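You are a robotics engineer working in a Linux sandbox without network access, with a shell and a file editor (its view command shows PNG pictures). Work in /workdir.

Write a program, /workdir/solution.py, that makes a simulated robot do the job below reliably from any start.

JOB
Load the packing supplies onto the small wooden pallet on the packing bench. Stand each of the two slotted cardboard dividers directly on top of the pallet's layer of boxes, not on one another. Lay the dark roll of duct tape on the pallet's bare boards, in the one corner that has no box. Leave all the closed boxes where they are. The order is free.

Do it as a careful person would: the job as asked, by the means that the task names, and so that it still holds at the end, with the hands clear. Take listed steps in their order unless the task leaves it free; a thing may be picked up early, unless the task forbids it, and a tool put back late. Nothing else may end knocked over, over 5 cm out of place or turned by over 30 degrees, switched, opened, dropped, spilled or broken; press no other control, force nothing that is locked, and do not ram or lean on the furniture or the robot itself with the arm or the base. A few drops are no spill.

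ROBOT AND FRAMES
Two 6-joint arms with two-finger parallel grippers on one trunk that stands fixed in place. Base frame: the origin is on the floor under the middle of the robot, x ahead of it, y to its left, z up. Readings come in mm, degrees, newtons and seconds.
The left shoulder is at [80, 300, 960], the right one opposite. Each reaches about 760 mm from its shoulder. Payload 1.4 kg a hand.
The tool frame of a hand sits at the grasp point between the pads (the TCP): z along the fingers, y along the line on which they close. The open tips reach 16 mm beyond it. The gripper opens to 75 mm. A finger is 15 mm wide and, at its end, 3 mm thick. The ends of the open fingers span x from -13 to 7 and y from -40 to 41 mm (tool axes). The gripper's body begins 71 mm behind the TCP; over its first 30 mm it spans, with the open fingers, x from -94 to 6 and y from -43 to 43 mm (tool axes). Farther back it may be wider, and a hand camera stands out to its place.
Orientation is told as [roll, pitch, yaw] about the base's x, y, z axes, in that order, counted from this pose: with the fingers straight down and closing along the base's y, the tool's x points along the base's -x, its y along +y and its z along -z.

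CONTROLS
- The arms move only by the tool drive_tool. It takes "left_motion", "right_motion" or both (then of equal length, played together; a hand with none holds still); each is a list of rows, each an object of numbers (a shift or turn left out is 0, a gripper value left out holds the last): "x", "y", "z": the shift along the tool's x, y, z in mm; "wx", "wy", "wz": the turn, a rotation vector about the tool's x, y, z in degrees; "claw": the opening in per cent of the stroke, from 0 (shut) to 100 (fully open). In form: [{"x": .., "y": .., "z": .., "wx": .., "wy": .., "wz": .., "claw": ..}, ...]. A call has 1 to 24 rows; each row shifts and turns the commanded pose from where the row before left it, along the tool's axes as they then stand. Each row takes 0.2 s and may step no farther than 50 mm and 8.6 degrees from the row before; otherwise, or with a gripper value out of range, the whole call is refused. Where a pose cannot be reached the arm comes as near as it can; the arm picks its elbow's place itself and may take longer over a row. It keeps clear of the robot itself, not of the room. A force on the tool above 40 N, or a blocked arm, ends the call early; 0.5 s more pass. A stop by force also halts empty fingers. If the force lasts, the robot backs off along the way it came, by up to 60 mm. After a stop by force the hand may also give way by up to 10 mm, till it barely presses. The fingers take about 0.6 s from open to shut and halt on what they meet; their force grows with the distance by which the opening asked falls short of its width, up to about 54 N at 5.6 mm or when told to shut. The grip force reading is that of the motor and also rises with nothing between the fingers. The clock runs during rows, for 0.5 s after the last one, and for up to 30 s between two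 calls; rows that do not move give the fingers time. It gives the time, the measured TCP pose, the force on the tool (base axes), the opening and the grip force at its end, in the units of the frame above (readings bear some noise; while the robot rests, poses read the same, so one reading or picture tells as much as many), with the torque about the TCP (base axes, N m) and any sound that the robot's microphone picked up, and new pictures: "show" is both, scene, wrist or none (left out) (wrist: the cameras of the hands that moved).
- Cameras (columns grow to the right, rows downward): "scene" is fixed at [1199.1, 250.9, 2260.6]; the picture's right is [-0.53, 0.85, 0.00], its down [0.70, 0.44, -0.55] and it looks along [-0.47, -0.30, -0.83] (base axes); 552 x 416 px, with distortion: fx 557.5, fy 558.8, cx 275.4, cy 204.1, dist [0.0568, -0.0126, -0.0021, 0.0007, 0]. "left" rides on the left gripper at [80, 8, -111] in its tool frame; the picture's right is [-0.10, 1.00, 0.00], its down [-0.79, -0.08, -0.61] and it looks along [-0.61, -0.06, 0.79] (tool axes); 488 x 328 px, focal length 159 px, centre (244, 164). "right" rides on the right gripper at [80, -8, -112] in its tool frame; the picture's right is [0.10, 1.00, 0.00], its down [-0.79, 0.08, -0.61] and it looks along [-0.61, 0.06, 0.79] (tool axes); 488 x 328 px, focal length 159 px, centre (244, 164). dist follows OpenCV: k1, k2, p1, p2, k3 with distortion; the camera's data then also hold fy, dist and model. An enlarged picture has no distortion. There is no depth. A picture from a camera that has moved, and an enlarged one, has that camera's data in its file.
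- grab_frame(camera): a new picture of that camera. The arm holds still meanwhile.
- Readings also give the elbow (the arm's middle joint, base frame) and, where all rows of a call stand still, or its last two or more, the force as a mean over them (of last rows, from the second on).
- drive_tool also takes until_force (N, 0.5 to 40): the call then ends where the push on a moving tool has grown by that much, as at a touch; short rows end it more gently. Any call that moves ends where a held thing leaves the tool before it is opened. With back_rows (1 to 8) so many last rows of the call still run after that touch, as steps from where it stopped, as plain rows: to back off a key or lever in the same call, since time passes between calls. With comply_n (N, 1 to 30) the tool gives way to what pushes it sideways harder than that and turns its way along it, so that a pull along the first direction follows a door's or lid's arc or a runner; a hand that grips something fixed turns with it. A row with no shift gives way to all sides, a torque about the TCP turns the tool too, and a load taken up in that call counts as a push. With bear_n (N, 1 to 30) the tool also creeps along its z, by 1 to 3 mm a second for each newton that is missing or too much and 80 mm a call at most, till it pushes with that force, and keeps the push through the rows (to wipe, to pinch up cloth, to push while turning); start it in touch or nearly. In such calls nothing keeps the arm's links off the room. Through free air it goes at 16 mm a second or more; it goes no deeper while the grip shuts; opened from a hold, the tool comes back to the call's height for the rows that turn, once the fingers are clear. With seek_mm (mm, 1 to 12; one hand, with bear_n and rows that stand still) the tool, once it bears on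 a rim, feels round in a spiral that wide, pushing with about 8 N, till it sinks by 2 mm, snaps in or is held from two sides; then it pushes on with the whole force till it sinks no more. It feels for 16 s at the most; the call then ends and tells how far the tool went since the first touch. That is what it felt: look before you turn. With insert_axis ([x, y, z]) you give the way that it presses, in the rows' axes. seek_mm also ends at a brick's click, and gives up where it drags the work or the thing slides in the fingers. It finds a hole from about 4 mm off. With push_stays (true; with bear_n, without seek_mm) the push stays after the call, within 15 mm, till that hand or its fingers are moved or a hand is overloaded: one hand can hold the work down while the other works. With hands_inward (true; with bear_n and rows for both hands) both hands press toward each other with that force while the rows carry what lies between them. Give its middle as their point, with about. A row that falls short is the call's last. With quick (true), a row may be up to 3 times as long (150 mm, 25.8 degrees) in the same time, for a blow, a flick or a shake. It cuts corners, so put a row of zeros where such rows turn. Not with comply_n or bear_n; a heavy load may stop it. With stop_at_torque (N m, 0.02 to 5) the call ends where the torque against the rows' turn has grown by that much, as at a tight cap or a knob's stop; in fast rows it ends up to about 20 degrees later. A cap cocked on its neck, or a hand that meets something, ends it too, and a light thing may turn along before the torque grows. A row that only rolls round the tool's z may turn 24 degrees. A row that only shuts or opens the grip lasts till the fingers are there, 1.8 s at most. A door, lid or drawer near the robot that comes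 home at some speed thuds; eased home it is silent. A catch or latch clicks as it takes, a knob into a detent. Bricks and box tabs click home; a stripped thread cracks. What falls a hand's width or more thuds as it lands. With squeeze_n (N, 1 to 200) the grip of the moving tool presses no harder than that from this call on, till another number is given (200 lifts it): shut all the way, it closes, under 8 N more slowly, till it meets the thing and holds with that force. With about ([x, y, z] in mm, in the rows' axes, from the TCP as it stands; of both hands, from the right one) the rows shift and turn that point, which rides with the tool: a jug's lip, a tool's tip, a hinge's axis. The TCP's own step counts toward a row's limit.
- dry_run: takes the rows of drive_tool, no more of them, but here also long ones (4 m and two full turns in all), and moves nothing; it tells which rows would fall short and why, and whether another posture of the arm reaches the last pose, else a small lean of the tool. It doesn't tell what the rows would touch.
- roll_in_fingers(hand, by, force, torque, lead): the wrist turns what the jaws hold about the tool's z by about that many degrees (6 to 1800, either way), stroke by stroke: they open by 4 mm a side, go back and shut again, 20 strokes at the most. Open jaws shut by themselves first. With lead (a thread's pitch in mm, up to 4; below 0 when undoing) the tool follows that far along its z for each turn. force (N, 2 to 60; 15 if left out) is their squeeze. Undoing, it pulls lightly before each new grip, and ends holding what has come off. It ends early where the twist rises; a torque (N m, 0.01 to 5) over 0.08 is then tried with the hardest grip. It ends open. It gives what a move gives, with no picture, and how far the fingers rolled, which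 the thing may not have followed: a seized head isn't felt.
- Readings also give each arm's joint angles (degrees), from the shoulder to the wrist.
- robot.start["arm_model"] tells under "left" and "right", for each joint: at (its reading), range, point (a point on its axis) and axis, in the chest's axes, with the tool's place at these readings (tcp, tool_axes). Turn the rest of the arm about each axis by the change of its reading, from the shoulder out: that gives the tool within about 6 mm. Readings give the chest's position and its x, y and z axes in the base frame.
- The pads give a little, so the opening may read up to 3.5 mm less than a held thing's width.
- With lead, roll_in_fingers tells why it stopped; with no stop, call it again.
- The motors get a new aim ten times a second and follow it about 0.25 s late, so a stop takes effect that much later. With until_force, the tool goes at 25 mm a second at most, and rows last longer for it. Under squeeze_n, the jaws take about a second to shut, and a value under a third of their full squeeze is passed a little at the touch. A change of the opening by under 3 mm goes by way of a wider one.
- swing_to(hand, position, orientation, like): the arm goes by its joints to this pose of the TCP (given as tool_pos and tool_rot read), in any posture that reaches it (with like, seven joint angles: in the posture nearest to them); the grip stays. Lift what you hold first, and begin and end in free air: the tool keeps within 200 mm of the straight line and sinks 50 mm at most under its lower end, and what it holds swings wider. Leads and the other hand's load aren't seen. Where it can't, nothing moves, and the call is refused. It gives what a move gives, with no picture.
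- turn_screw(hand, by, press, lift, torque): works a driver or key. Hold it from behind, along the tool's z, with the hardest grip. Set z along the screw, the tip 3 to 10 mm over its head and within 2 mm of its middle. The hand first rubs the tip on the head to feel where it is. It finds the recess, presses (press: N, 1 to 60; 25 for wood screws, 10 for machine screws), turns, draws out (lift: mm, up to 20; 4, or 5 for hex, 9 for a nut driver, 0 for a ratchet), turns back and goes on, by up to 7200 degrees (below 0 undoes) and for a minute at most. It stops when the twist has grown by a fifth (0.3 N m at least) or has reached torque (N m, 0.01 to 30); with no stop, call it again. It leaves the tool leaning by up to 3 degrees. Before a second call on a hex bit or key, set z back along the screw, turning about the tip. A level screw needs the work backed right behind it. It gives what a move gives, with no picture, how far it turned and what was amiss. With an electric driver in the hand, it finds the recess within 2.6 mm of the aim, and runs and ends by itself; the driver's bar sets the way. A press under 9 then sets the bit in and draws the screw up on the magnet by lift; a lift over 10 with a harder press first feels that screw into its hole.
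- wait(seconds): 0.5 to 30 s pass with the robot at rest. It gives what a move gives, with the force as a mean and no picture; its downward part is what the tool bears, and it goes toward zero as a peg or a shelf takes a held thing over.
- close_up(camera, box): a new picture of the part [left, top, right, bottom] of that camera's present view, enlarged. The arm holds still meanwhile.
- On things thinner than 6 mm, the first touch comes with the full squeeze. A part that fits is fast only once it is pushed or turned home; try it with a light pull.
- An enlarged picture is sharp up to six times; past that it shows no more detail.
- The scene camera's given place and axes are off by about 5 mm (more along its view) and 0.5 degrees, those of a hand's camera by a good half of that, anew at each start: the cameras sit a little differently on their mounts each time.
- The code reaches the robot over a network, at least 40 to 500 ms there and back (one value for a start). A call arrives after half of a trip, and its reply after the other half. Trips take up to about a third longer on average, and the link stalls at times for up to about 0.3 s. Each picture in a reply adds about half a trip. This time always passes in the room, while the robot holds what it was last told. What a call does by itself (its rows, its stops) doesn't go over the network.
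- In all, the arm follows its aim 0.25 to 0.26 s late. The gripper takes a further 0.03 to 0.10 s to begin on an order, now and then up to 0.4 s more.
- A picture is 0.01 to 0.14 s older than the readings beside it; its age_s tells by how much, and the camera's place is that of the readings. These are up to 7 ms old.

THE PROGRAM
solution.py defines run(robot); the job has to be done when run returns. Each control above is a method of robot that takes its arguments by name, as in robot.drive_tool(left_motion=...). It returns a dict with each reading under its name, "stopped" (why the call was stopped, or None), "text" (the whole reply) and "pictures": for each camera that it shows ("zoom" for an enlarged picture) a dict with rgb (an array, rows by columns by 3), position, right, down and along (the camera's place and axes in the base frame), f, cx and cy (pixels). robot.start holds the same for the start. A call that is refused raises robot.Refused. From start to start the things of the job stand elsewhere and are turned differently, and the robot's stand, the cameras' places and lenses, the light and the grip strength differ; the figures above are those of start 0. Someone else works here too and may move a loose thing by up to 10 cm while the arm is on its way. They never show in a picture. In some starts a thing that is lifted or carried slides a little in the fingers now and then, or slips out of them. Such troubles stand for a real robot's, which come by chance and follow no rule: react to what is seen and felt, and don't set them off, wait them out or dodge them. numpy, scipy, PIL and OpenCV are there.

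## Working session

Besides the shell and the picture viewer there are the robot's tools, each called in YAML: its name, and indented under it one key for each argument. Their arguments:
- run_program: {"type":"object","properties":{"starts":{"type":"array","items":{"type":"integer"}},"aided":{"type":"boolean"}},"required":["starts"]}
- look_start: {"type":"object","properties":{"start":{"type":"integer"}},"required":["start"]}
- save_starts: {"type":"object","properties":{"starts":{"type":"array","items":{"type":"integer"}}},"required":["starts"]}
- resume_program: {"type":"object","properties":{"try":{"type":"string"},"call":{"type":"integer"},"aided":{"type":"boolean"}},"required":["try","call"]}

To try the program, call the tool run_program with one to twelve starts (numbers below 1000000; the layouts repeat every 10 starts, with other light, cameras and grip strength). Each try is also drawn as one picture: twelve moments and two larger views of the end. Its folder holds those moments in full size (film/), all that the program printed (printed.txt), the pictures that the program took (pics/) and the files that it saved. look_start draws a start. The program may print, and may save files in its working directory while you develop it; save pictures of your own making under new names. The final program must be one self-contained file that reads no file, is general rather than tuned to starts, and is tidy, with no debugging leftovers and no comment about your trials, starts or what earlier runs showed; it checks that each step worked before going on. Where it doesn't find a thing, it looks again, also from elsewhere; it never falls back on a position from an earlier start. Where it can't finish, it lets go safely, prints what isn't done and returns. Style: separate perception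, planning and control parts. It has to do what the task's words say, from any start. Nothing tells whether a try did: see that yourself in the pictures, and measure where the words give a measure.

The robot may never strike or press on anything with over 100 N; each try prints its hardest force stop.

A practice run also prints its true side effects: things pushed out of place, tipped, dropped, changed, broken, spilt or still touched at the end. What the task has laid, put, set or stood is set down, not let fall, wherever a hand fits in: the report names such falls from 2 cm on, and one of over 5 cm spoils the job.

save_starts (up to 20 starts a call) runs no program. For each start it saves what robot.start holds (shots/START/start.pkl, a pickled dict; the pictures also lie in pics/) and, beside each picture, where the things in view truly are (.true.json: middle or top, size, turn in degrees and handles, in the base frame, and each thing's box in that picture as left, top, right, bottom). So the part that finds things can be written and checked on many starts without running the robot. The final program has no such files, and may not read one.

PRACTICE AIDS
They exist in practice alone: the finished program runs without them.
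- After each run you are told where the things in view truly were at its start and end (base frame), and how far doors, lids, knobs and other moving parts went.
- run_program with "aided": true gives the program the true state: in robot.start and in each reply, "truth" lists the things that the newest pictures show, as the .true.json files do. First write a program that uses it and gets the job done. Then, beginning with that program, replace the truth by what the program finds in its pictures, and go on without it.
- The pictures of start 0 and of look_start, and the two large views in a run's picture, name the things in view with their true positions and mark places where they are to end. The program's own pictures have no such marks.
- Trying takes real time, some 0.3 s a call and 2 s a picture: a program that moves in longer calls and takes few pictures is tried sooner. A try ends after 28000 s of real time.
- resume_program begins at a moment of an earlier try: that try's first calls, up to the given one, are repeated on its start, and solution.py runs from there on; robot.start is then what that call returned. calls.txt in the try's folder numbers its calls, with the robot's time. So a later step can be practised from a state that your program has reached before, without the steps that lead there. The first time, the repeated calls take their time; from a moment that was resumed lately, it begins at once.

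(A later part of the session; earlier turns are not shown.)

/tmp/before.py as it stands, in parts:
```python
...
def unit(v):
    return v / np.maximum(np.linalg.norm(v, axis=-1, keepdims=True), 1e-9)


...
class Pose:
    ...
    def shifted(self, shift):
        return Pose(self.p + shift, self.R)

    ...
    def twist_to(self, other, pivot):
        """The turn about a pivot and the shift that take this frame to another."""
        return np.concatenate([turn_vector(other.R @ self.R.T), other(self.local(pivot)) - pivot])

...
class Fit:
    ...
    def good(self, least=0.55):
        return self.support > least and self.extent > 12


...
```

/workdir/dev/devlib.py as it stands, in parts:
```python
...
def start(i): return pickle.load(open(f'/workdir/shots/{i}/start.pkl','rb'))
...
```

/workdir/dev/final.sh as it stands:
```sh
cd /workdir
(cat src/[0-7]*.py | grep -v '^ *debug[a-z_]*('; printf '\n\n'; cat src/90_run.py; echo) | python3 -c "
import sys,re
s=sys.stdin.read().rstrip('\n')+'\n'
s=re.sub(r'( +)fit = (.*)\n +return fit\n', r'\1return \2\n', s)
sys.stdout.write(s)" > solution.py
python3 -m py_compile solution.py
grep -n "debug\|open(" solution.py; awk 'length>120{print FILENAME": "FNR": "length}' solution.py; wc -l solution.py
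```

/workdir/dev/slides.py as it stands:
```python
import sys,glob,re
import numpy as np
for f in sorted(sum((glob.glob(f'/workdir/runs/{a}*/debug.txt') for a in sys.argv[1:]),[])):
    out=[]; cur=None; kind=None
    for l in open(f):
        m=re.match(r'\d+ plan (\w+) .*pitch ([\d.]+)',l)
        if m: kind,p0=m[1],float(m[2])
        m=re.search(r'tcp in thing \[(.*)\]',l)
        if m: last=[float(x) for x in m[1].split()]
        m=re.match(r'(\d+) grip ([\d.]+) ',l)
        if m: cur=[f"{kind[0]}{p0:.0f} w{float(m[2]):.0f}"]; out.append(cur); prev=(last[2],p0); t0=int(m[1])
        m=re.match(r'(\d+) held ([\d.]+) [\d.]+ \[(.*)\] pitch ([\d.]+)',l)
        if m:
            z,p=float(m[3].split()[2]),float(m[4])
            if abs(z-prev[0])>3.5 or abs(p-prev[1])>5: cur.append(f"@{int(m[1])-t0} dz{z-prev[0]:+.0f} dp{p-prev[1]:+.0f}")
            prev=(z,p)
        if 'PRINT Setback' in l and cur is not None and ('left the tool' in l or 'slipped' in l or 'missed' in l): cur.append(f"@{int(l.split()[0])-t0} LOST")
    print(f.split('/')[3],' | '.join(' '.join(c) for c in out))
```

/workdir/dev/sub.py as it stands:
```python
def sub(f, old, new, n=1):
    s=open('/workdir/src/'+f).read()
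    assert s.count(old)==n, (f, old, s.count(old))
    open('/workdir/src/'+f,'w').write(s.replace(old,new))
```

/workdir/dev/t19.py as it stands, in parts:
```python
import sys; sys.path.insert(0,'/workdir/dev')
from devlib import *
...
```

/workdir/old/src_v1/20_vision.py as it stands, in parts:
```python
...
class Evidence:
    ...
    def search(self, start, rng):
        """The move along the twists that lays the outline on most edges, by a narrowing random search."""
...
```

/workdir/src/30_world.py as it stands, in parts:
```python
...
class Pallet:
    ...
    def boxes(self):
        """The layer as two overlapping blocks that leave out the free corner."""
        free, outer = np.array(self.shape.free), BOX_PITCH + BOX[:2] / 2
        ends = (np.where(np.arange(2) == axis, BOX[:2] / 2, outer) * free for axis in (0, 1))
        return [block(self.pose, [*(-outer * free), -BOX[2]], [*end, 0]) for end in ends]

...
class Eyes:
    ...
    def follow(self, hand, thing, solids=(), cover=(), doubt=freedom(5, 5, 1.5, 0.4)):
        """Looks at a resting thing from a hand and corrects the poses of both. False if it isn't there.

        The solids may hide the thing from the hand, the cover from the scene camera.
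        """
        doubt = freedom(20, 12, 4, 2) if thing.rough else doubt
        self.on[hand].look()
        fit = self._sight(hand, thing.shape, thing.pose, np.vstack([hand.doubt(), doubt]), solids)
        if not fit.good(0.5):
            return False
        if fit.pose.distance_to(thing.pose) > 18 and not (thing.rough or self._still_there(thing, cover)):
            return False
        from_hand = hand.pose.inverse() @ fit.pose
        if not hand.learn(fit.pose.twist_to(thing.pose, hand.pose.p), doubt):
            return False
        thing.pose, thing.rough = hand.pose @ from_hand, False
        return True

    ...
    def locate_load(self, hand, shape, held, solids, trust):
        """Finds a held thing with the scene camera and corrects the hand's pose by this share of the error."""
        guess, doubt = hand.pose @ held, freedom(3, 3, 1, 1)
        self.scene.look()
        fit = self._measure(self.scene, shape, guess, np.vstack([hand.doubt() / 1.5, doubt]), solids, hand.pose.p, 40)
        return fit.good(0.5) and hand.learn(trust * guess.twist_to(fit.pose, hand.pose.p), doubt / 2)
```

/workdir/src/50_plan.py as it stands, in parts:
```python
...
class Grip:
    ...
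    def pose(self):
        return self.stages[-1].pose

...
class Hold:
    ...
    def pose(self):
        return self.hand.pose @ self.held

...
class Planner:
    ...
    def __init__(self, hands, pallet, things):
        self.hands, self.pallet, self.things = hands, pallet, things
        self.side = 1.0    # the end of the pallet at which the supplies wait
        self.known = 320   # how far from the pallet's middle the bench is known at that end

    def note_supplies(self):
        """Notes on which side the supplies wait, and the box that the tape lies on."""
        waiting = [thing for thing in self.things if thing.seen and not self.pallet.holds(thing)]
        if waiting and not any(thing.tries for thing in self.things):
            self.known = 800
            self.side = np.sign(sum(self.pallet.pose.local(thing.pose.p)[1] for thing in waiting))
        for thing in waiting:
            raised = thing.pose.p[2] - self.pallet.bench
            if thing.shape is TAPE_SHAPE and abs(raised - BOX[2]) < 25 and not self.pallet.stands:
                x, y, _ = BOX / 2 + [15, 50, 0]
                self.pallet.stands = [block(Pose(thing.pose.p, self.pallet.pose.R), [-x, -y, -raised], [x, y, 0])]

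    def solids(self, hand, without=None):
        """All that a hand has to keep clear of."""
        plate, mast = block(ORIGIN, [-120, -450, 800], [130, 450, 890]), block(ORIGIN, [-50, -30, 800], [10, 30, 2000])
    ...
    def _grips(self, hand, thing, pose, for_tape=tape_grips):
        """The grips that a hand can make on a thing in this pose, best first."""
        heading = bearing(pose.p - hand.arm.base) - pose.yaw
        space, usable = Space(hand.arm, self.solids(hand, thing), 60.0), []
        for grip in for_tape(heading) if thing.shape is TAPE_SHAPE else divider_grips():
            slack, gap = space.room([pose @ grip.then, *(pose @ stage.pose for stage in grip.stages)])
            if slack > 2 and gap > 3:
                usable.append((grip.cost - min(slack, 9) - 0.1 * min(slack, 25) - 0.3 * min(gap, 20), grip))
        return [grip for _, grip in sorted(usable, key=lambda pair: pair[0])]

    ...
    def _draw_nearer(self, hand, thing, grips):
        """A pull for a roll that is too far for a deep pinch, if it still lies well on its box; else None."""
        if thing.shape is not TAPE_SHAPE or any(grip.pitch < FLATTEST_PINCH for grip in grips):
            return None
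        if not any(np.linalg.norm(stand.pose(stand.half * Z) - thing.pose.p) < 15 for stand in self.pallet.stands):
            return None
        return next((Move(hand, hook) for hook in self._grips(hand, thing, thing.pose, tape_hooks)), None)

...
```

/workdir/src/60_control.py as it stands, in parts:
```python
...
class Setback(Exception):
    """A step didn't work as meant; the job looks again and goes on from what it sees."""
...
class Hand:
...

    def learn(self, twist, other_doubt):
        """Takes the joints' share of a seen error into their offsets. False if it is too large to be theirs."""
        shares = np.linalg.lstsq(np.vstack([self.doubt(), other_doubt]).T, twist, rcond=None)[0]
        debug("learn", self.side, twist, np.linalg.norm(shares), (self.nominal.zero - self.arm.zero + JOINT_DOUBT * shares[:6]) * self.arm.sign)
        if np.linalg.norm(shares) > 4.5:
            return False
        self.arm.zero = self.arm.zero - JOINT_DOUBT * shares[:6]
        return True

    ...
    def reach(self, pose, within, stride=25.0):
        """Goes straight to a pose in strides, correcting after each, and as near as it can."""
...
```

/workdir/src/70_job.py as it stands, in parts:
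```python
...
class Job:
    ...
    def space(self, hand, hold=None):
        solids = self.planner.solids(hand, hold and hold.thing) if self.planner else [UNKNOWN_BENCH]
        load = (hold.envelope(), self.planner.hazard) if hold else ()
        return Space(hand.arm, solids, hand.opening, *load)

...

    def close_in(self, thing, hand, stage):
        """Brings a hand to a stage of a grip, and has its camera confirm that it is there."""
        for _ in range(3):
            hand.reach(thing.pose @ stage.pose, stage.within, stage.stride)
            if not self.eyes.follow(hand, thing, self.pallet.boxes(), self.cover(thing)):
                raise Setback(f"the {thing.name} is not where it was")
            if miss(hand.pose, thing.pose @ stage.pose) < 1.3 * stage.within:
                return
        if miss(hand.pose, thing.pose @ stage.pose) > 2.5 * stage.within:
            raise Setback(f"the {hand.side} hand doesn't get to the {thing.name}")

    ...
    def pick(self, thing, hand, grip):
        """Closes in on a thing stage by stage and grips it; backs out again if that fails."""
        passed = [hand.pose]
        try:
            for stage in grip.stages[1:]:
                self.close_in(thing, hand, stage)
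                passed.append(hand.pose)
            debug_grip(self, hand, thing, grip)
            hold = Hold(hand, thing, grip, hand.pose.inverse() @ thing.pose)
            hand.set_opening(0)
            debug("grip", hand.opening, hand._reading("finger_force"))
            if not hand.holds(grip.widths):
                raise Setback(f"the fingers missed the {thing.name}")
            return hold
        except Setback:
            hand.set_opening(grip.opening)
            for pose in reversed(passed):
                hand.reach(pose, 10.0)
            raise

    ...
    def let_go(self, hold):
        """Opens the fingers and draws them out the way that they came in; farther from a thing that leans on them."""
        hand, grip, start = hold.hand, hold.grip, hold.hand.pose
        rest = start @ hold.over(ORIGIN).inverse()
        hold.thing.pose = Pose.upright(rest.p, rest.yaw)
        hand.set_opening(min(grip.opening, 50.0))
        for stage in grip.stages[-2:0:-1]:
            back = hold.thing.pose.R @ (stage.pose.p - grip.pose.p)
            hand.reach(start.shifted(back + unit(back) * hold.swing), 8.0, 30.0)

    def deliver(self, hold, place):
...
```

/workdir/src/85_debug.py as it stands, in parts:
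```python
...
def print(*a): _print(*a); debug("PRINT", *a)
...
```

```bash
cd /workdir && cat > /tmp/ed.py <<'EOF'
import sys; sys.path.insert(0,'/workdir/dev')
from sub import sub
sub('60_control.py','''    def learn(self, twist, other_doubt):
        """Takes the joints' share of a seen error into their offsets. False if it is too large to be theirs."""
''','''    def learn(self, twist, other_doubt, plainly_seen):
        """Takes the joints' share of a seen error into their offsets. False if it is too large to be believed."""
''')
sub('60_control.py','np.linalg.norm(shares) > 4.5:','np.linalg.norm(shares) > (9.0 if plainly_seen else 4.5):')
sub('30_world.py','hand.learn(fit.pose.twist_to(thing.pose, hand.pose.p), doubt):','hand.learn(fit.pose.twist_to(thing.pose, hand.pose.p), doubt, fit.good(0.7)):')
sub('30_world.py','hand.learn(trust * guess.twist_to(fit.pose, hand.pose.p), doubt / 2)','hand.learn(trust * guess.twist_to(fit.pose, hand.pose.p), doubt / 2, fit.good(0.7))')
sub('50_plan.py','''        self.known = 320   # how far from the pallet's middle the bench is known at that end
''','''        self.known = 320   # how far from the pallet's middle the bench is known at that end
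        self.centred = []  # things that lay in the middle of a stand at the last survey
        self.in_vain = []  # tool poses at which a hand has had to give up an approach
''')
sub('50_plan.py','''[-x, -y, -raised], [x, y, 0])]
''','''[-x, -y, -raised], [x, y, 0])]
        self.centred = [thing for thing in waiting for stand in self.pallet.stands
                        if np.linalg.norm(stand.pose(stand.half * Z) - thing.pose.p) < 15]
''')
sub('50_plan.py','''        if not any(np.linalg.norm(stand.pose(stand.half * Z) - thing.pose.p) < 15 for stand in self.pallet.stands):
''','''        if thing not in self.centred:
''')
sub('50_plan.py','''        """The grips that a hand can make on a thing in this pose, best first."""
''','''        """The grips that a hand can make on a thing in this pose, best first; those that keep failing come late."""
''')
sub('50_plan.py','''            slack, gap = space.room([pose @ grip.then, *(pose @ stage.pose for stage in grip.stages)])
            if slack > 2 and gap > 3:
                usable.append((grip.cost - min(slack, 9) - 0.1 * min(slack, 25) - 0.3 * min(gap, 20), grip))
''','''            stops = [pose @ grip.then, *(pose @ stage.pose for stage in grip.stages)]
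            slack, gap = space.room(stops)
            if slack > 2 and gap > 3:
                failures = sum(min(map(vain.distance_to, stops)) < 30 for vain in self.in_vain)
                room = min(slack, 9) + 0.1 * min(slack, 25) + 0.3 * min(gap, 20)
                usable.append((grip.cost + 15 * max(failures - 1, 0) - room, grip))
''')
sub('70_job.py','''    def close_in(self, thing, hand, stage):
''','''    def give_up(self, hand, why):
        self.planner.in_vain.append(hand.pose)
        raise Setback(why)

    def close_in(self, thing, hand, stage):
''')
sub('70_job.py','raise Setback(f"the {thing.name} is not where it was")','self.give_up(hand, f"the {thing.name} doesn\'t show where it was")')
sub('70_job.py','''raise Setback(f"the {hand.side} hand doesn't get to the {thing.name}")''','''self.give_up(hand, f"the {hand.side} hand doesn't get to the {thing.name}")''')
sub('70_job.py','raise Setback(f"the fingers missed the {thing.name}")','self.give_up(hand, f"the fingers missed the {thing.name}")')
sub('70_job.py','''        """Opens the fingers and draws them out the way that they came in; farther from a thing that leans on them."""
''','''        """Opens the fingers and draws them out the way that they came in; farther from a thing that leans on them.

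        The hand rises a little first, since its camera hangs just over the boxes.
        """
''')
sub('70_job.py','''        for stage in grip.stages[-2:0:-1]:
            back = hold.thing.pose.R @ (stage.pose.p - grip.pose.p)
            hand.reach(start.shifted(back + unit(back) * hold.swing), 8.0, 30.0)
''','''        for stage in grip.stages[:0:-1]:
            back = hold.thing.pose.R @ (stage.pose.p - grip.pose.p)
            hand.reach(start.shifted(back + unit(back) * hold.swing + max(12 - back[2], 0) * Z), 7.0, 30.0)
''')
EOF
python3 /tmp/ed.py && sh dev/final.sh && sh dev/build.sh && python3 -c "import solution"
```

```text
1705 solution.py
```

run_program:
  starts: [165,135,175,185,195,174]
  aided: false

```text
start 165: the program ran to its end; ended at 439 s after 288 calls; force stops 0; side effects: none; picture: runs/039_start165/film.png
truly, at the start (base frame, mm): small cardboard divider middle [570.0, 180.0, 1085.0], turned -90.0 degrees; pallet stack top [660.0, -300.0, 1070.0], turned -90.0 degrees; small cardboard divider middle [570.0, 179.0, 935.0], turned -90.0 degrees; duct tape middle [776.0, 200.0, 994.0], turned -90.0 degrees; free pallet corner top [525.0, -100.0, 960.0], turned -90.0 degrees; cardboard box middle [526.0, -300.0, 1015.0], turned -90.0 degrees; cardboard box middle [526.0, -498.0, 1015.0], turned -90.0 degrees; small wooden pallet middle [660.0, -300.0, 910.0], turned -90.0 degrees; cardboard box middle [660.0, -300.0, 1015.0], turned -91.0 degrees; cardboard box middle [780.0, 180.0, 915.0], turned -90.0 degrees; cardboard box middle [660.0, -498.0, 1015.0], turned -90.0 degrees; cardboard box middle [660.0, -102.0, 1015.0], turned -90.0 degrees
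truly, at the end (base frame, mm): small cardboard divider middle [663.0, -437.0, 1145.0], turned -90.0 degrees; small cardboard divider middle [725.0, -187.0, 1145.0], turned -74.0 degrees; duct tape middle [529.0, -94.0, 984.0], turned -61.0 degrees; free pallet corner top [525.0, -100.0, 960.0], turned -90.0 degrees; cardboard box middle [526.0, -498.0, 1015.0], turned -90.0 degrees; cardboard box middle [526.0, -300.0, 1015.0], turned -90.0 degrees
truly, parts that move: right case flap turns from 0 (shut) to 165 (open) degrees: 125 at the start, 125 to 125 on the way, 125 at the end
Setback: the left hand was stopped: stopped in row 1 (left hand): the held thing left the tool; the commanded pose is now the measured one.
Done: both dividers stand on the boxes and the tape lies in the free corner.

start 135: the program ran to its end; ended at 559 s after 395 calls; force stops 0; side effects: none; picture: runs/039_start135/film.png
truly, at the start (base frame, mm): small cardboard divider middle [570.0, 180.0, 1085.0], turned -90.0 degrees; pallet stack top [660.0, -300.0, 1070.0], turned -90.0 degrees; small cardboard divider middle [570.0, 179.0, 935.0], turned -90.0 degrees; duct tape middle [776.0, 200.0, 994.0], turned -90.0 degrees; free pallet corner top [525.0, -100.0, 960.0], turned -90.0 degrees; cardboard box middle [526.0, -300.0, 1015.0], turned -90.0 degrees; cardboard box middle [526.0, -498.0, 1015.0], turned -90.0 degrees; small wooden pallet middle [660.0, -300.0, 910.0], turned -90.0 degrees; cardboard box middle [660.0, -300.0, 1015.0], turned -91.0 degrees; cardboard box middle [780.0, 180.0, 915.0], turned -90.0 degrees; cardboard box middle [660.0, -498.0, 1015.0], turned -90.0 degrees; cardboard box middle [660.0, -102.0, 1015.0], turned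 -90.0 degrees
truly, at the end (base frame, mm): small cardboard divider middle [662.0, -433.0, 1145.0], turned -90.0 degrees; pallet stack top [660.0, -300.0, 1070.0], turned -90.0 degrees; small cardboard divider middle [725.0, -175.0, 1145.0], turned -74.0 degrees; duct tape middle [524.0, -94.0, 984.0], turned 175.0 degrees; free pallet corner top [525.0, -100.0, 960.0], turned -90.0 degrees; cardboard box middle [526.0, -498.0, 1015.0], turned -90.0 degrees; cardboard box middle [526.0, -300.0, 1015.0], turned -90.0 degrees
truly, parts that move: right case flap turns from 0 (shut) to 165 (open) degrees: 125 at the start, 125 to 125 on the way, 125 at the end
Setback: the divider doesn't show where it was.
Setback: the right hand fell short of its way.
Setback: the left hand was stopped: stopped in row 1 (left hand): the held thing left the tool; the commanded pose is now the measured one.
Done: both dividers stand on the boxes and the tape lies in the free corner.

start 175: the program ran to its end; ended at 419 s after 277 calls; force stops 0; side effects: none; picture: runs/039_start175/film.png
truly, at the start (base frame, mm): small cardboard divider middle [570.0, 180.0, 1085.0], turned -90.0 degrees; pallet stack top [660.0, -300.0, 1070.0], turned -90.0 degrees; small cardboard divider middle [570.0, 179.0, 935.0], turned -90.0 degrees; duct tape middle [776.0, 200.0, 994.0], turned -90.0 degrees; free pallet corner top [525.0, -100.0, 960.0], turned -90.0 degrees; cardboard box middle [526.0, -300.0, 1015.0], turned -90.0 degrees; cardboard box middle [526.0, -498.0, 1015.0], turned -90.0 degrees; small wooden pallet middle [660.0, -300.0, 910.0], turned -90.0 degrees; cardboard box middle [660.0, -300.0, 1015.0], turned -91.0 degrees; cardboard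 box middle [780.0, 180.0, 915.0], turned -90.0 degrees; cardboard box middle [660.0, -498.0, 1015.0], turned -90.0 degrees; cardboard box middle [660.0, -102.0, 1015.0], turned -90.0 degrees
truly, at the end (base frame, mm): small cardboard divider middle [665.0, -437.0, 1145.0], turned -90.0 degrees; small cardboard divider middle [718.0, -182.0, 1145.0], turned -74.0 degrees; duct tape middle [527.0, -97.0, 984.0], turned -124.0 degrees; free pallet corner top [525.0, -100.0, 960.0], turned -90.0 degrees; cardboard box middle [526.0, -498.0, 1015.0], turned -90.0 degrees; cardboard box middle [526.0, -300.0, 1015.0], turned -90.0 degrees
truly, parts that move: right case flap turns from 0 (shut) to 165 (open) degrees: 125 at the start, 125 to 125 on the way, 125 at the end
Done: both dividers stand on the boxes and the tape lies in the free corner.

start 185: the program ran to its end; ended at 485 s after 369 calls; force stops 0; side effects: none; picture: runs/039_start185/film.png
truly, at the start (base frame, mm): small cardboard divider middle [570.0, 180.0, 1085.0], turned -90.0 degrees; pallet stack top [660.0, -300.0, 1070.0], turned -90.0 degrees; small cardboard divider middle [570.0, 179.0, 935.0], turned -90.0 degrees; duct tape middle [776.0, 200.0, 994.0], turned -90.0 degrees; free pallet corner top [525.0, -100.0, 960.0], turned -90.0 degrees; cardboard box middle [526.0, -300.0, 1015.0], turned -90.0 degrees; cardboard box middle [526.0, -498.0, 1015.0], turned -90.0 degrees; small wooden pallet middle [660.0, -300.0, 910.0], turned -90.0 degrees; cardboard box middle [660.0, -300.0, 1015.0], turned -91.0 degrees; cardboard box middle [780.0, 180.0, 915.0], turned -90.0 degrees; cardboard box middle [660.0, -498.0, 1015.0], turned -90.0 degrees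; cardboard box middle [660.0, -102.0, 1015.0], turned -90.0 degrees
truly, at the end (base frame, mm): small cardboard divider middle [662.0, -439.0, 1145.0], turned -92.0 degrees; small cardboard divider middle [723.0, -191.0, 1145.0], turned -74.0 degrees; duct tape middle [528.0, -93.0, 984.0], turned -178.0 degrees; cardboard box middle [526.0, -498.0, 1015.0], turned -90.0 degrees; cardboard box middle [526.0, -300.0, 1015.0], turned -90.0 degrees
truly, parts that move: right case flap turns from 0 (shut) to 165 (open) degrees: 125 at the start, 125 to 125 on the way, 125 at the end
Setback: the left hand was stopped: stopped in row 6 (left hand): the held thing left the tool; the commanded pose is now the measured one.
Setback: the right hand doesn't get to the tape.
Setback: the right hand fell short of its way.
Done: both dividers stand on the boxes and the tape lies in the free corner.

start 195: the program ran to its end; ended at 387 s after 294 calls; force stops 0; side effects: none; picture: runs/039_start195/film.png
truly, at the start (base frame, mm): small cardboard divider middle [570.0, 180.0, 1085.0], turned -90.0 degrees; pallet stack top [660.0, -300.0, 1070.0], turned -90.0 degrees; small cardboard divider middle [570.0, 179.0, 935.0], turned -90.0 degrees; duct tape middle [776.0, 200.0, 994.0], turned -90.0 degrees; free pallet corner top [525.0, -100.0, 960.0], turned -90.0 degrees; cardboard box middle [526.0, -300.0, 1015.0], turned -90.0 degrees; cardboard box middle [526.0, -498.0, 1015.0], turned -90.0 degrees; small wooden pallet middle [660.0, -300.0, 910.0], turned -90.0 degrees; cardboard box middle [660.0, -300.0, 1015.0], turned -91.0 degrees; cardboard box middle [780.0, 180.0, 915.0], turned -90.0 degrees; cardboard box middle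 [660.0, -498.0, 1015.0], turned -90.0 degrees; cardboard box middle [660.0, -102.0, 1015.0], turned -90.0 degrees
truly, at the end (base frame, mm): small cardboard divider middle [664.0, -435.0, 1145.0], turned -91.0 degrees; small cardboard divider middle [722.0, -191.0, 1145.0], turned -75.0 degrees; duct tape middle [529.0, -97.0, 984.0], turned -128.0 degrees; free pallet corner top [525.0, -100.0, 960.0], turned -90.0 degrees; cardboard box middle [526.0, -498.0, 1015.0], turned -90.0 degrees
truly, parts that move: right case flap turns from 0 (shut) to 165 (open) degrees: 125 at the start, 125 to 125 on the way, 125 at the end
Done: both dividers stand on the boxes and the tape lies in the free corner.

start 174: the program ran to its end; ended at 297 s after 224 calls; force stops 0; side effects: none; picture: runs/039_start174/film.png
truly, at the start (base frame, mm): small cardboard divider middle [470.0, 180.0, 1085.0], turned -90.0 degrees; pallet stack top [560.0, -300.0, 1070.0], turned -90.0 degrees; small cardboard divider middle [470.0, 179.0, 935.0], turned -90.0 degrees; duct tape middle [684.0, 214.0, 994.0], turned 73.0 degrees; free pallet corner top [425.0, -100.0, 960.0], turned -90.0 degrees; cardboard box middle [426.0, -498.0, 1015.0], turned -90.0 degrees; cardboard box middle [426.0, -300.0, 1015.0], turned -90.0 degrees; cardboard box middle [560.0, -498.0, 1015.0], turned -90.0 degrees; cardboard box middle [560.0, -300.0, 1015.0], turned -91.0 degrees; small wooden pallet middle [560.0, -300.0, 910.0], turned -90.0 degrees; cardboard box middle [680.0, 180.0, 915.0], turned -90.0 degrees
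truly, at the end (base frame, mm): small cardboard divider middle [563.0, -436.0, 1145.0], turned -89.0 degrees; small cardboard divider middle [620.0, -179.0, 1145.0], turned -75.0 degrees; duct tape middle [428.0, -101.0, 984.0], turned 28.0 degrees; cardboard box middle [426.0, -498.0, 1015.0], turned -90.0 degrees; cardboard box middle [426.0, -300.0, 1015.0], turned -90.0 degrees; cardboard box middle [560.0, -498.0, 1015.0], turned -90.0 degrees; cardboard box middle [560.0, -300.0, 1015.0], turned -91.0 degrees
truly, parts that move: right case flap turns from 0 (shut) to 165 (open) degrees: 125 at the start, 125 to 125 on the way, 125 at the end
Done: both dividers stand on the boxes and the tape lies in the free corner.
```

```bash
cd /workdir && for s in 165 135 185; do echo "== $s"; grep "PRINT\|plan \|^[0-9]* grip" runs/039_start$s/debug.txt | cut -c1-170; done; python3 dev/slides.py 039 2>&1 | tail -20
```

```text
== 165
52 plan divider [ 579.5  178.2 1012.7] right [-29. -41. 120.] pitch 95.00 [ 665.7 -442.  1070.7] -0.34
75 plan divider [ 581.5  179.1 1013.7] right [-29. -41. 120.] pitch 95.00 [ 665.7 -442.  1070.7] -0.34
94 grip miss [ 1.1 -2.1 -1.5] [-0.5  0.4  0.4] thing [ 582.3  180.1 1014. ]
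97 grip 0.70 53.50
156 plan divider [578.5 177.7 862.5] right [-29. -41. 120.] pitch 95.00 [ 727.1 -192.3 1070.7] 14.66
171 plan divider [580.1 178.  863.7] right [-29. -41. 120.] pitch 95.00 [ 727.1 -192.3 1070.7] 14.66
190 grip miss [ 0.1 -0.9 -1.6] [-0.   0.2  0.3] thing [580.8 178.8 864.2]
194 grip 0.70 53.90
254 plan tape [784.5 196.9 970.3] left [-19.6   2.8  51.7] pitch 76.00 None None
266 plan tape [764.3 199.6 961.8] left [ -8.6 -44.1  48.3] pitch 74.00 [529.7 -96.2 960.7] -30.34
289 grip miss [-0.7 -2.4 -0.3] [0.4 1.  0.2] thing [763.4 200.1 962.3]
293 grip 19.60 54.10
306 PRINT Setback: the left hand was stopped: stopped in row 1 (left hand): the held thing left the tool; the commanded pose is now the measured one.
318 plan tape [614.1 136.5 860. ] right [-30.   33.1  44. ] pitch 64.00 [529.7 -96.2 960.7] -15.34
338 plan tape [615.1 136.7 862.1] right [-30.   33.1  44. ] pitch 64.00 [529.7 -96.2 960.7] -15.34
376 grip miss [ 4.  -1.6 -1.3] [ 0.5 -0.3 -0.2] thing [619.6 140.3 864.7]
380 grip 23.40 53.40
435 PRINT Done: both dividers stand on the boxes and the tape lies in the free corner.
== 135
63 plan divider [ 572.3  179.  1005.3] right [-29. -41. 120.] pitch 95.00 [ 658.  -441.2 1063.7] -0.31
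86 plan divider [ 576.4  181.2 1008.5] right [-29. -41. 120.] pitch 95.00 [ 658.  -441.2 1063.7] -0.31
110 grip miss [ 1.1 -0.7  0.9] [ 0.1 -0.5  1. ] thing [ 578.1  184.1 1011.1]
113 grip 0.70 53.80
169 plan divider [571.9 179.3 854.7] right [-29. -41. 120.] pitch 90.00 [ 719.4 -181.5 1063.7] 14.69
183 plan divider [573.7 178.6 856.6] right [-29. -41. 120.] pitch 90.00 [ 719.4 -181.5 1063.7] 14.69
203 PRINT Setback: the divider doesn't show where it was.
211 plan divider [603.9 254.9 855.7] right [-52. -41. 118.] pitch 95.00 [ 719.4 -181.5 1063.7] 14.69
233 plan divider [602.4 255.2 856.3] right [-52. -41. 118.] pitch 95.00 [ 719.4 -181.5 1063.7] 14.69
254 grip miss [ 0.1 -1.6  0.1] [ 0.6 -0.8  2.4] thing [607.1 259.5 856.5]
257 grip 0.70 53.10
264 PRINT Setback: the right hand fell short of its way.
316 plan tape [778.4 198.4 963.8] left [-15.9   2.3  50.1] pitch 74.00 None None
329 plan tape [770.7 200.1 957.9] left [-21.7   3.1  51.1] pitch 70.00 None None
376 grip miss [ 2.9 -0.   4.4] [-0.1 -0.4 -0. ] thing [764.5 201.3 956.5]
379 grip 0.00 37.00
407 plan tape [738.  204.7 962.9] left [ -9.2 -43.7  45.8] pitch 68.00 [521.8 -95.4 953.7] -30.31
419 plan tape [731.1 205.7 958.4] left [ -9.6 -43.7  44. ] pitch 64.00 [521.8 -95.4 953.7] -30.31
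441 grip miss [ 0.6 -0.  -1.2] [0.5 0.1 0.1] thing [728.3 206.1 957.7]
444 grip 23.00 54.30
455 PRINT Setback: the left hand was stopped: stopped in row 1 (left hand): the held thing left the tool; the commanded pose is now the measured one.
468 plan tape [550.6 222.8 852.7] left [ -3.5 -44.6  37.8] pitch 52.00 [521.8 -95.4 953.7] -45.31
483 plan tape [546.2 222.8 853. ] left [ -3.7 -44.6  37.8] pitch 52.00 [521.8 -95.4 953.7] -45.31
505 grip miss [0.4 0.6 0. ] [ 0.1 -0.2  0.1] thing [545.7 223.5 852.1]
508 grip 23.40 54.00
556 PRINT Done: both dividers stand on the boxes and the tape lies in the free corner.
== 185
44 plan divider [ 569.4  182.5 1006.1] right [-29. -41. 120.] pitch 95.00 [ 663.4 -436.2 1065.3] 0.35
67 plan divider [ 573.8  184.4 1007.8] right [-29. -41. 120.] pitch 95.00 [ 663.4 -436.2 1065.3] 0.35
83 grip miss [ 0.5 -2.3 -1.4] [-0.   0.2  0.4] thing [ 575.2  185.7 1008.2]
86 grip 0.80 54.60
132 plan divider [568.7 182.  856.4] right [-29. -41. 120.] pitch 90.00 [ 721.9 -185.8 1065.3] 15.35
146 plan divider [570.1 181.8 857.8] right [-29. -41. 120.] pitch 90.00 [ 721.9 -185.8 1065.3] 15.35
163 grip miss [-1.9 -2.  -2.8] [ 0.6 -0.8  0.4] thing [571.4 183.  859.2]
166 grip 0.80 53.30
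223 plan tape [772.3 203.3 962.5] left [-21.7   3.   51.1] pitch 70.00 None None
234 plan tape [768.2 204.1 959.2] left [-23.7   3.2  51.5] pitch 68.00 None None
252 grip miss [-2.7  0.6  0.6] [0.3 1.6 0. ] thing [768.5 204.4 960. ]
255 grip 0.00 36.00
278 plan tape [764.  204.8 962.6] left [ -8.1 -44.2  48.3] pitch 74.00 [523.3 -92.  955.3] -29.65
290 plan tape [759.5 205.3 960.1] left [ -8.5 -44.   47.5] pitch 72.00 [523.3 -92.  955.3] -29.65
310 grip miss [ 2.7 -1.  -0.3] [-0.4  0.6 -1. ] thing [757.5 205.9 959.6]
313 grip 17.60 53.50
325 PRINT Setback: the left hand was stopped: stopped in row 6 (left hand): the held thing left the tool; the commanded pose is now the measured one.
336 plan tape [480.3 164.8 852.7] right [ 30.6 -33.4  36.4] pitch 44.00 [523.3 -92.  955.3] -64.65
356 plan tape [478.5 161.7 855. ] right [ 30.2 -34.   36.6] pitch 42.00 [523.3 -92.  955.3] -64.65
391 PRINT Setback: the right hand doesn't get to the tape.
399 plan tape [478.3 161.6 852.8] right [ 30.5 -33.7  36.6] pitch 42.00 [523.3 -92.  955.3] -64.65
412 plan tape [476.9 160.7 851.8] right [ 30.5 -33.7  36.6] pitch 42.00 [523.3 -92.  955.3] -64.65
435 grip miss [ 2.1  0.9 -0.2] [ 0.1  0.  -0.2] thing [481.2 164.6 855. ]
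438 grip 21.90 54.60
474 PRINT Setback: the right hand fell short of its way.
482 PRINT Done: both dividers stand on the boxes and the tape lies in the free corner.
039_start135 d95 w1 @18 dz+4 dp+5 | d95 w1 | t70 w0 | t64 w23 @6 dz+0 dp-6 @11 LOST | t52 w23
039_start165 d95 w1 @19 dz+12 dp+7 | d95 w1 @20 dz+4 dp+3 | t74 w20 @13 LOST | t64 w23 @8 dz+2 dp-7
039_start174 d80 w1 | d75 w1 | t54 w22
039_start175 d95 w1 @18 dz+8 dp+6 | d95 w1 | t70 w0 | t72 w22
039_start185 d95 w1 @6 dz-4 dp+2 | d90 w1 | t68 w0 | t72 w18 @12 LOST | t42 w22
039_start195 d95 w1 | d90 w1 @20 dz+6 dp+5 | t70 w0 | t74 w22
```

```bash
cd /workdir && cat dev/slides.py; for r in 024 025 026 028 032 039; do python3 dev/slides.py $r 2>/dev/null; done | python3 -c "
import sys,re
rows=[]
for l in sys.stdin:
    name=l.split()[0]
    for part in l.split('|'):
        m=re.search(r't(\d+) w(\d+)(.*)',part)
        if m and int(m[2])>5: rows.append((int(m[1]),int(m[2]),name,m[3].strip()))
for r in sorted(rows): print(*r)
"
```

```text
import sys,glob,re
import numpy as np
for f in sorted(sum((glob.glob(f'/workdir/runs/{a}*/debug.txt') for a in sys.argv[1:]),[])):
    out=[]; cur=None; kind=None
    for l in open(f):
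        m=re.match(r'\d+ plan (\w+) .*pitch ([\d.]+)',l)
        if m: kind,p0=m[1],float(m[2])
        m=re.search(r'tcp in thing \[(.*)\]',l)
        if m: last=[float(x) for x in m[1].split()]
        m=re.match(r'(\d+) grip ([\d.]+) ',l)
        if m: cur=[f"{kind[0]}{p0:.0f} w{float(m[2]):.0f}"]; out.append(cur); prev=(last[2],p0); t0=int(m[1])
        m=re.match(r'(\d+) held ([\d.]+) [\d.]+ \[(.*)\] pitch ([\d.]+)',l)
        if m:
            z,p=float(m[3].split()[2]),float(m[4])
            if abs(z-prev[0])>3.5 or abs(p-prev[1])>5: cur.append(f"@{int(m[1])-t0} dz{z-prev[0]:+.0f} dp{p-prev[1]:+.0f}")
            prev=(z,p)
        if 'PRINT Setback' in l and cur is not None and ('left the tool' in l or 'slipped' in l or 'missed' in l): cur.append(f"@{int(l.split()[0])-t0} LOST")
    print(f.split('/')[3],' | '.join(' '.join(c) for c in out))
38 21 028_start117 
42 22 039_start185 
46 21 026_start104 
52 23 039_start135 
54 18 026_start104 @7 LOST
54 22 032_start144 
54 22 039_start174 
56 23 026_start108 
62 22 026_start109 
62 23 026_start101 
62 24 026_start103 @6 dz+7 dp-4
64 21 032_start146 @8 LOST
64 22 026_start106 
64 22 026_start107 
64 23 032_start147 
64 23 039_start135 @6 dz+0 dp-6 @11 LOST
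64 23 039_start165 @8 dz+2 dp-7
66 21 028_start117 @9 LOST
66 22 032_start146 @15 dz+6 dp-18
68 22 026_start100 
70 23 026_start102 
72 18 039_start185 @12 LOST
72 21 032_start145 @6 dz+5 dp-4 @15 dz+7 dp+1
72 22 039_start175 
74 20 039_start165 @13 LOST
74 22 039_start195 
76 21 026_start105 
```

```bash
cd /workdir && echo 185; awk '$1>250 && $1<268' runs/039_start185/moves.txt | cut -c1-120; echo 135; awk '$1>374 && $1<392' runs/039_start135/moves.txt | cut -c1-120; echo 165;  awk '$1>289 && $1<308' runs/039_start165/moves.txt | cut -c1-120; awk '$1>=289 && $1<308' runs/039_start165/debug.txt | cut -c1-170
```

```text
185
250.7 left n2 true [ 746.2  206.5 1017.5] aim [ 745.6  206.6 1026. ] op 0.0 ff 36.8 F [4.8, -0.1, 0.8] q [7.88, 53.93, 3
252.2 left n4 true [ 742.2  207.9 1012.2] aim [ 742.4  208.8 1013.4] op 0.0 ff 36.4 F [-5.1, 0.1, -2.5] q [7.78, 53.63, 
254.7 left n1 true [ 742.3  208.2 1012.3] aim [ 742.2  209.2 1012.7] op 0.0 ff 36.0 F [-7.0, 1.2, -3.2] q [7.82, 53.52, 
256.2 left n4 true [ 735.1  208.5 1011.9] aim [ 733.3  208.6 1022.2] op 0.0 ff 35.7 F [4.4, -0.1, 1.0] q [7.85, 49.78, 4
257.5 left n3 true [ 726.2  209.9 1015. ] aim [ 723.8  210.9 1022. ] op 0.0 ff 36.2 F [9.7, -1.4, 2.2] q [7.87, 46.01, 5
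258.7 left n3 true [ 718.1  210.8 1016.9] aim [ 714.7  211.5 1018.7] op 0.0 ff 35.8 F [12.2, -2.3, 3.0] q [7.85, 42.61, 
260.2 left n4 true [ 717.3  210.1 1015.6] aim [ 709.5  211.9 1005.9] op 0.0 ff 36.5 F [2.8, -0.4, 0.0] q [7.97, 42.36, 6
261.4 left n3 true [ 714.8  211.6 1015.7] aim [704.1 214.6 999.2] op 0.0 ff 36.6 F [3.3, -0.3, 1.2] q [7.88, 42.03, 60.3
262.7 left n2 true [ 712.2  211.8 1016.4] aim [699.9 213.  998.1] op 0.0 ff 36.3 F [-3.8, 0.6, -0.7] q [7.86, 41.64, 60.
263.5 left n1 true [ 706.9  211.9 1017.2] aim [696.2 213.8 997.8] op 0.0 ff 36.4 F [7.6, -1.0, 2.1] q [7.93, 41.01, 60.2
264.6 left n2 true [ 702.4  213.7 1017.5] aim [ 693.4  215.6 1002.1] op 0.0 ff 36.1 F [0.0, -1.3, -0.7] q [7.82, 40.48, 
265.9 left n3 true [ 706.1  211.2 1016.9] aim [ 699.9  211.7 1002.4] op 0.0 ff 36.5 F [2.8, 0.1, 2.2] q [7.89, 39.61, 64
266.8 left n1 true [ 706.1  211.2 1016.9] aim [ 699.9  211.7 1002.4] op 0.0 ff 36.2 F [4.5, -1.0, 2.2] q [7.89, 39.61, 6
267.9 left n2 true [ 699.3  210.7 1021.2] aim [ 699.   211.1 1025.2] op 0.0 ff 36.3 F [10.0, -1.0, 2.0] q [8.0, 39.34, 6
135
374.6 left n2 true [ 745.7  202.1 1011.3] aim [733.7 203.5 967.2] op 0.0 ff 36.7 F [5.5, 0.2, 6.7] q [8.36, 49.86, 50.78
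375.8 left n2 true [ 745.4  204.6 1011.7] aim [731.4 207.3 972.6] op 0.0 ff 36.0 F [8.3, -1.9, 3.9] q [8.13, 49.63, 51.1
378.6 left n1 true [ 744.9  204.1 1011.6] aim [731.4 206.9 972.8] op 0.0 ff 37.0 F [6.7, -1.5, 3.6] q [8.14, 49.56, 51.2
380.1 left n4 true [ 735.5  204.7 1013.4] aim [721.2 207.  980. ] op 0.0 ff 37.1 F [7.9, -1.6, 4.2] q [8.21, 46.19, 57.0
381.5 left n3 true [ 726.2  206.3 1014.1] aim [711.  209.6 976.9] op 0.0 ff 36.7 F [10.2, -1.8, 3.7] q [8.16, 42.96, 63.
382.9 left n3 true [ 716.4  206.5 1014.2] aim [700.7 210.2 973.6] op 0.0 ff 36.8 F [11.3, -2.8, 5.1] q [8.23, 40.24, 67.
384.5 left n4 true [ 714.4  208.  1011.8] aim [693.8 213.1 960.5] op 0.0 ff 36.3 F [-4.3, 0.4, 2.4] q [8.16, 40.24, 67.3
385.4 left n1 true [ 713.6  206.6 1012.1] aim [692.6 211.7 960.8] op 0.0 ff 36.8 F [0.5, -0.2, 1.9] q [8.32, 40.16, 67.1
386.4 left n1 true [ 712.7  208.3 1011.9] aim [692.4 215.4 961.2] op 0.0 ff 37.1 F [-0.4, -1.1, 2.4] q [8.2, 40.13, 66.8
387.3 left n1 true [ 711.8  207.5 1011.7] aim [691.3 213.  961.8] op 0.0 ff 36.4 F [4.0, 0.2, 4.4] q [8.26, 40.06, 66.79
388.2 left n1 true [ 709.1  208.5 1011.1] aim [690.9 215.  962.2] op 0.0 ff 37.1 F [2.1, -0.8, 3.2] q [8.21, 39.97, 66.1
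389.2 left n1 true [ 708.3  207.7 1010.7] aim [688.6 214.1 962.2] op 0.0 ff 36.8 F [5.6, -0.3, 5.9] q [8.27, 39.89, 66.1
390.1 left n1 true [ 707.6  208.1 1010.6] aim [688.6 214.1 962.2] op 0.0 ff 37.2 F [0.8, -0.1, 3.9] q [8.23, 39.8, 66.19
391.4 left n2 true [ 698.8  207.7 1008.4] aim [691.3 211.5 979.6] op 0.0 ff 37.1 F [-1.2, 1.1, 2.1] q [8.42, 39.64, 64.1
165
289.4 left n2 true [ 754.9  156.7 1011.2] aim [ 755.7  156.1 1022.1] op 58.1 ff 0.0 F [-6.5, 1.2, -1.9] q [10.77, 55.28,
293.0 left n1 true [ 755.7  154.  1012. ] aim [ 754.9  153.6 1020.5] op 19.6 ff 54.1 F [6.7, -1.4, 1.2] q [10.73, 55.21,
296.1 left n3 true [ 751.5  154.9 1014.8] aim [ 750.3  156.  1034. ] op 19.2 ff 53.8 F [9.1, -2.4, -0.2] q [10.66, 54.32
297.9 left n5 true [ 743.   157.7 1019.3] aim [ 745.7  159.3 1061.1] op 18.9 ff 53.9 F [1.1, 0.5, -3.8] q [10.41, 52.99,
299.3 left n2 true [ 748.1  156.8 1029.3] aim [ 753.1  158.7 1067.1] op 18.9 ff 53.9 F [-2.3, 0.0, -3.3] q [9.59, 53.06,
300.8 left n3 true [ 747.   157.9 1038.2] aim [ 748.6  157.  1080.9] op 18.9 ff 54.6 F [-2.4, 1.7, -4.9] q [10.39, 51.98
305.4 left n7 true [ 613.5  114.3 1078.1] aim [ 610.5  113.2 1085.8] op 0.0 ff 38.2 F [9.4, -1.7, 1.6] q [18.74, 17.69, 
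306.5 left n8 true [ 611.4  113.7 1075.8] aim [ 611.4  113.7 1075.8] op 0.0 ff 38.4 F [-4.5, 1.0, -0.8] q [18.83, 17.44,
307.7 left n1 true [ 611.7  114.1 1076.9] aim [ 611.4  113.7 1075.8] op 50.0 ff 0.0 F [-2.8, 0.8, -1.6] q [18.76, 17.44,
289 sight 41 tape <[764.1 202.6 963.8] yaw 0.4 tilt 0.1 s 0.90 n 30> moved [0.5 2.8 1.6] tcp in thing [ -9.4 -46.4  48. ]
289 learn left [ 0.1  0.2 -0.4 -0.6 -2.8 -1.7] 0.21 [-0.1  1.9 -0.8  2.9 -0.1 -0.3]
289 grip miss [-0.7 -2.4 -0.3] [0.4 1.  0.2] thing [763.4 200.1 962.3]
293 grip 19.60 54.10
301 sight 42 tape <[757.2 199.6 987. ] yaw 0.3 tilt 3.5 s 0.87 n 30> moved [ 0.2 -4.  -2.6] tcp in thing [ -8.6 -44.3  49.9]
301 held 18.90 3.50 [ -8.6 -44.3  49.9] pitch 71.19 swing 0
301 route left [ 609.  115. 1051.] [ 463.  -17. 1045.] [ 500. -130. 1057.]
306 PRINT Setback: the left hand was stopped: stopped in row 1 (left hand): the held thing left the tool; the commanded pose is now the measured one.
```

```bash
cd /workdir && echo 185; awk '$1>464 && $1<480' runs/039_start185/moves.txt | cut -c1-230; echo; awk '$1>372 && $1<394' runs/039_start185/moves.txt | cut -c1-230;  echo 135; awk '$1>256 && $1<272' runs/039_start135/moves.txt | cut -c1-230
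```

```text
185
464.3 right n1 true [ 511.8 -134.7  994.9] aim [ 518.  -130.9 1013.1] op 21.6 ff 53.8 F [6.0, 3.4, -0.5] q [25.49, 29.68, 68.81, 54.67, 118.77, 40.92] lead [0.15, -1.73, -0.01, -2.25, 0.32, 0.3]  []
465.2 right n1 true [ 511.5 -134.5  991.7] aim [ 518.1 -130.9 1010.1] op 21.6 ff 53.9 F [5.4, 3.5, 0.0] q [25.53, 29.59, 69.67, 53.92, 118.78, 40.96] lead [0.12, -1.67, -0.15, -2.19, 0.3, 0.26]  []
466.0 right n1 true [ 512.  -134.4  988.3] aim [ 518.2 -130.8 1007.1] op 21.6 ff 53.7 F [6.7, 3.7, -0.6] q [25.49, 29.6, 70.44, 53.05, 118.69, 40.89] lead [0.15, -1.71, -0.2, -2.01, 0.39, 0.33]  []
466.9 right n1 true [ 512.2 -134.3  988.3] aim [ 518.3 -130.8 1004.1] op 21.6 ff 54.0 F [1.6, 1.7, -0.9] q [25.53, 29.22, 71.18, 52.2, 118.8, 40.93] lead [0.12, -1.34, -0.24, -1.86, 0.28, 0.29]  []
467.8 right n1 true [ 512.1 -134.2  988.3] aim [ 518.4 -130.7 1001.1] op 21.6 ff 54.0 F [4.9, 3.4, 1.0] q [25.53, 29.04, 71.51, 51.87, 118.76, 40.92] lead [0.12, -1.16, 0.12, -2.21, 0.32, 0.3]  []
468.8 right n2 true [ 512.9 -133.9  988.4] aim [ 518.5 -130.7  998.1] op 21.6 ff 54.3 F [5.6, 2.4, 2.5] q [25.51, 28.97, 71.71, 51.41, 118.74, 40.76] lead [0.13, -1.09, 0.6, -2.43, 0.35, 0.46]  []
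469.9 right n2 true [ 513.  -134.   988.5] aim [ 518.5 -130.6  995.1] op 21.6 ff 53.7 F [5.3, 2.9, 3.3] q [25.53, 28.64, 72.31, 50.75, 118.81, 40.75] lead [0.12, -0.75, 0.66, -2.45, 0.28, 0.48]  []
471.8 right n1 true [ 512.9 -135.   988.4] aim [ 518.5 -130.6  995.1] op 49.7 ff 0.1 F [0.4, 0.1, 0.7] q [25.42, 28.64, 72.29, 50.86, 118.75, 40.54] lead [0.23, -0.76, 0.68, -2.55, 0.34, 0.68]  []
472.9 right n2 true [ 518.6 -130.9 1012.7] aim [ 517.9 -129.7 1010.9] op 49.7 ff 0.0 F [-7.6, -6.0, -4.8] q [25.59, 30.38, 64.39, 56.72, 118.89, 40.69] lead [0.17, -2.45, 4.94, -4.85, 0.17, 0.73]  []
473.7 right n1 true [ 520.5 -131.5 1007.4] aim [ 518.4 -131.7 1013.7] op 49.7 ff 0.0 F [9.9, 5.3, 3.1] q [25.38, 29.94, 66.5, 54.35, 118.78, 40.73] lead [0.05, -3.97, 5.85, -5.67, -0.01, 0.6]  []
476.4 right n3 true [ 500.6 -132.3 1085.1] aim [ 498.1 -131.1 1087.8] op 49.7 ff 0.0 F [7.6, 3.6, 5.2] q [25.93, 15.53, 74.64, 46.04, 115.6, 31.89] lead [0.16, -0.95, 0.92, -0.72, -0.35, -0.09]  []

372.3 right n3 true [514.  132.8 932.7] aim [515.6 133.5 933.6] op 57.5 ff 0.0 F [-1.4, -0.6, 0.3] q [42.59, 64.87, 23.74, 52.61, 93.86, 7.39] lead [-0.03, 2.57, -5.37, 3.06, 0.13, 0.18]  []
375.4 right n3 true [507.8 124.7 916.4] aim [510.3 123.7 920.7] op 57.5 ff 0.0 F [3.4, 3.5, -0.5] q [42.36, 65.91, 23.74, 55.2, 92.88, 6.92] lead [-0.32, 0.83, -2.5, 1.42, -0.34, -0.12]  []
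376.9 right n4 true [516.8 134.7 953.1] aim [515.1 133.3 939.2] op 57.5 ff 0.0 F [-3.5, -1.4, 1.1] q [42.6, 63.14, 23.74, 51.87, 93.54, 7.21] lead [0.09, 3.13, -4.07, 3.19, 0.27, -0.07]  []
378.8 right n6 true [507.8 125.  906.2] aim [509.  127.8 908.5] op 57.5 ff 0.1 F [2.9, 1.7, -0.5] q [42.7, 66.95, 23.74, 54.92, 94.12, 7.01] lead [0.1, 1.87, -4.07, 1.93, -0.11, -0.25]  []
380.4 right n5 true [511.8 129.1 920. ] aim [514.4 132.4 933.2] op 57.5 ff 0.0 F [2.5, 2.4, -2.1] q [42.6, 65.89, 23.74, 53.6, 93.66, 6.89] lead [0.04, 0.89, -4.07, 1.71, -0.05, 0.04]  []
381.3 right n1 true [510.3 127.8 917.6] aim [512.2 131.7 931.6] op 57.5 ff 0.1 F [3.4, 3.0, -1.3] q [42.69, 66.01, 23.74, 54.11, 93.92, 6.85] lead [0.13, 0.81, -4.07, 1.76, 0.06, 0.32]  []
382.2 right n1 true [512.2 129.7 924.4] aim [513.8 133.2 936.2] op 57.5 ff 0.0 F [1.9, 2.1, -1.1] q [42.62, 65.49, 23.74, 53.49, 93.69, 6.94] lead [0.08, 1.0, -4.07, 1.84, -0.08, 0.37]  []
384.9 right n1 true [512.7 128.8 923.6] aim [514.4 132.3 935.3] op 57.5 ff 0.0 F [3.2, 2.9, -0.6] q [42.65, 65.49, 23.74, 53.51, 93.81, 6.96] lead [0.05, 1.0, -4.07, 1.83, -0.2, 0.34]  []
385.9 right n2 true [506.5 123.7 934.1] aim [503.8 122.3 932.3] op 57.5 ff 0.1 F [8.1, 6.6, 2.1] q [42.65, 58.97, 34.37, 48.16, 93.56, 6.85] lead [0.06, 0.6, -1.26, 1.78, -0.18, -0.3]  []
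387.2 right n3 true [491.7 109.9 930.5] aim [490.1 112.7 945.9] op 57.5 ff 0.1 F [3.3, 2.1, -2.0] q [42.68, 54.06, 43.13, 46.54, 93.53, 6.83] lead [0.36, -1.03, -1.05, 0.87, 0.24, 0.15]  []
388.6 right n4 true [478.  104.9 966.1] aim [476.4 105.8 975.8] op 57.5 ff 0.1 F [0.4, 0.0, -1.3] q [43.37, 46.79, 49.21, 45.04, 93.91, 7.04] lead [0.17, -0.92, -0.18, 0.25, 0.04, 0.14]  []
389.7 right n2 true [463.9  95.5 976.9] aim [461.2  95.9 983.8] op 57.5 ff 0.0 F [6.4, 6.8, 2.5] q [43.61, 42.0, 54.79, 44.31, 93.63, 7.08] lead [0.22, -1.07, 0.54, -0.14, 0.02, -0.0]  []
391.0 right n3 true [448.8  83.2 987.3] aim [447.1  84.1 993.8] op 57.5 ff 0.0 F [6.6, 5.9, 3.2] q [43.87, 36.77, 60.86, 43.49, 93.8, 7.06] lead [0.28, -0.57, -0.33, 0.37, 0.35, 0.26]  []
135
257.4 right n1 true [557.2 215.  975.1] aim [558.1 214.1 979.6] op 0.7 ff 53.1 F [-3.5, -3.2, 0.1] q [55.24, 78.29, 29.64, -24.05, 140.38, -4.86] lead [-0.17, -0.85, 1.07, -0.7, -0.39, 0.39]  []
262.6 right n2 true [556.3 214.1 983.4] aim [555.  216.8 990.1] op 0.7 ff 53.5 F [-8.1, -11.8, -0.2] q [55.33, 77.95, 30.7, -27.87, 140.02, -8.1] lead [0.16, -0.0, -0.39, -1.17, -0.38, -0.15]  []
264.0 right n3 true [556.  211.7 998.6] aim [ 554.3  216.8 1002.3] op 0.7 ff 53.5 F [1.2, 2.7, -0.5] q [55.54, 78.34, 23.74, -17.85, 142.88, -5.53] lead [0.36, 2.9, -6.67, 3.68, 0.44, 0.87]  []
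```

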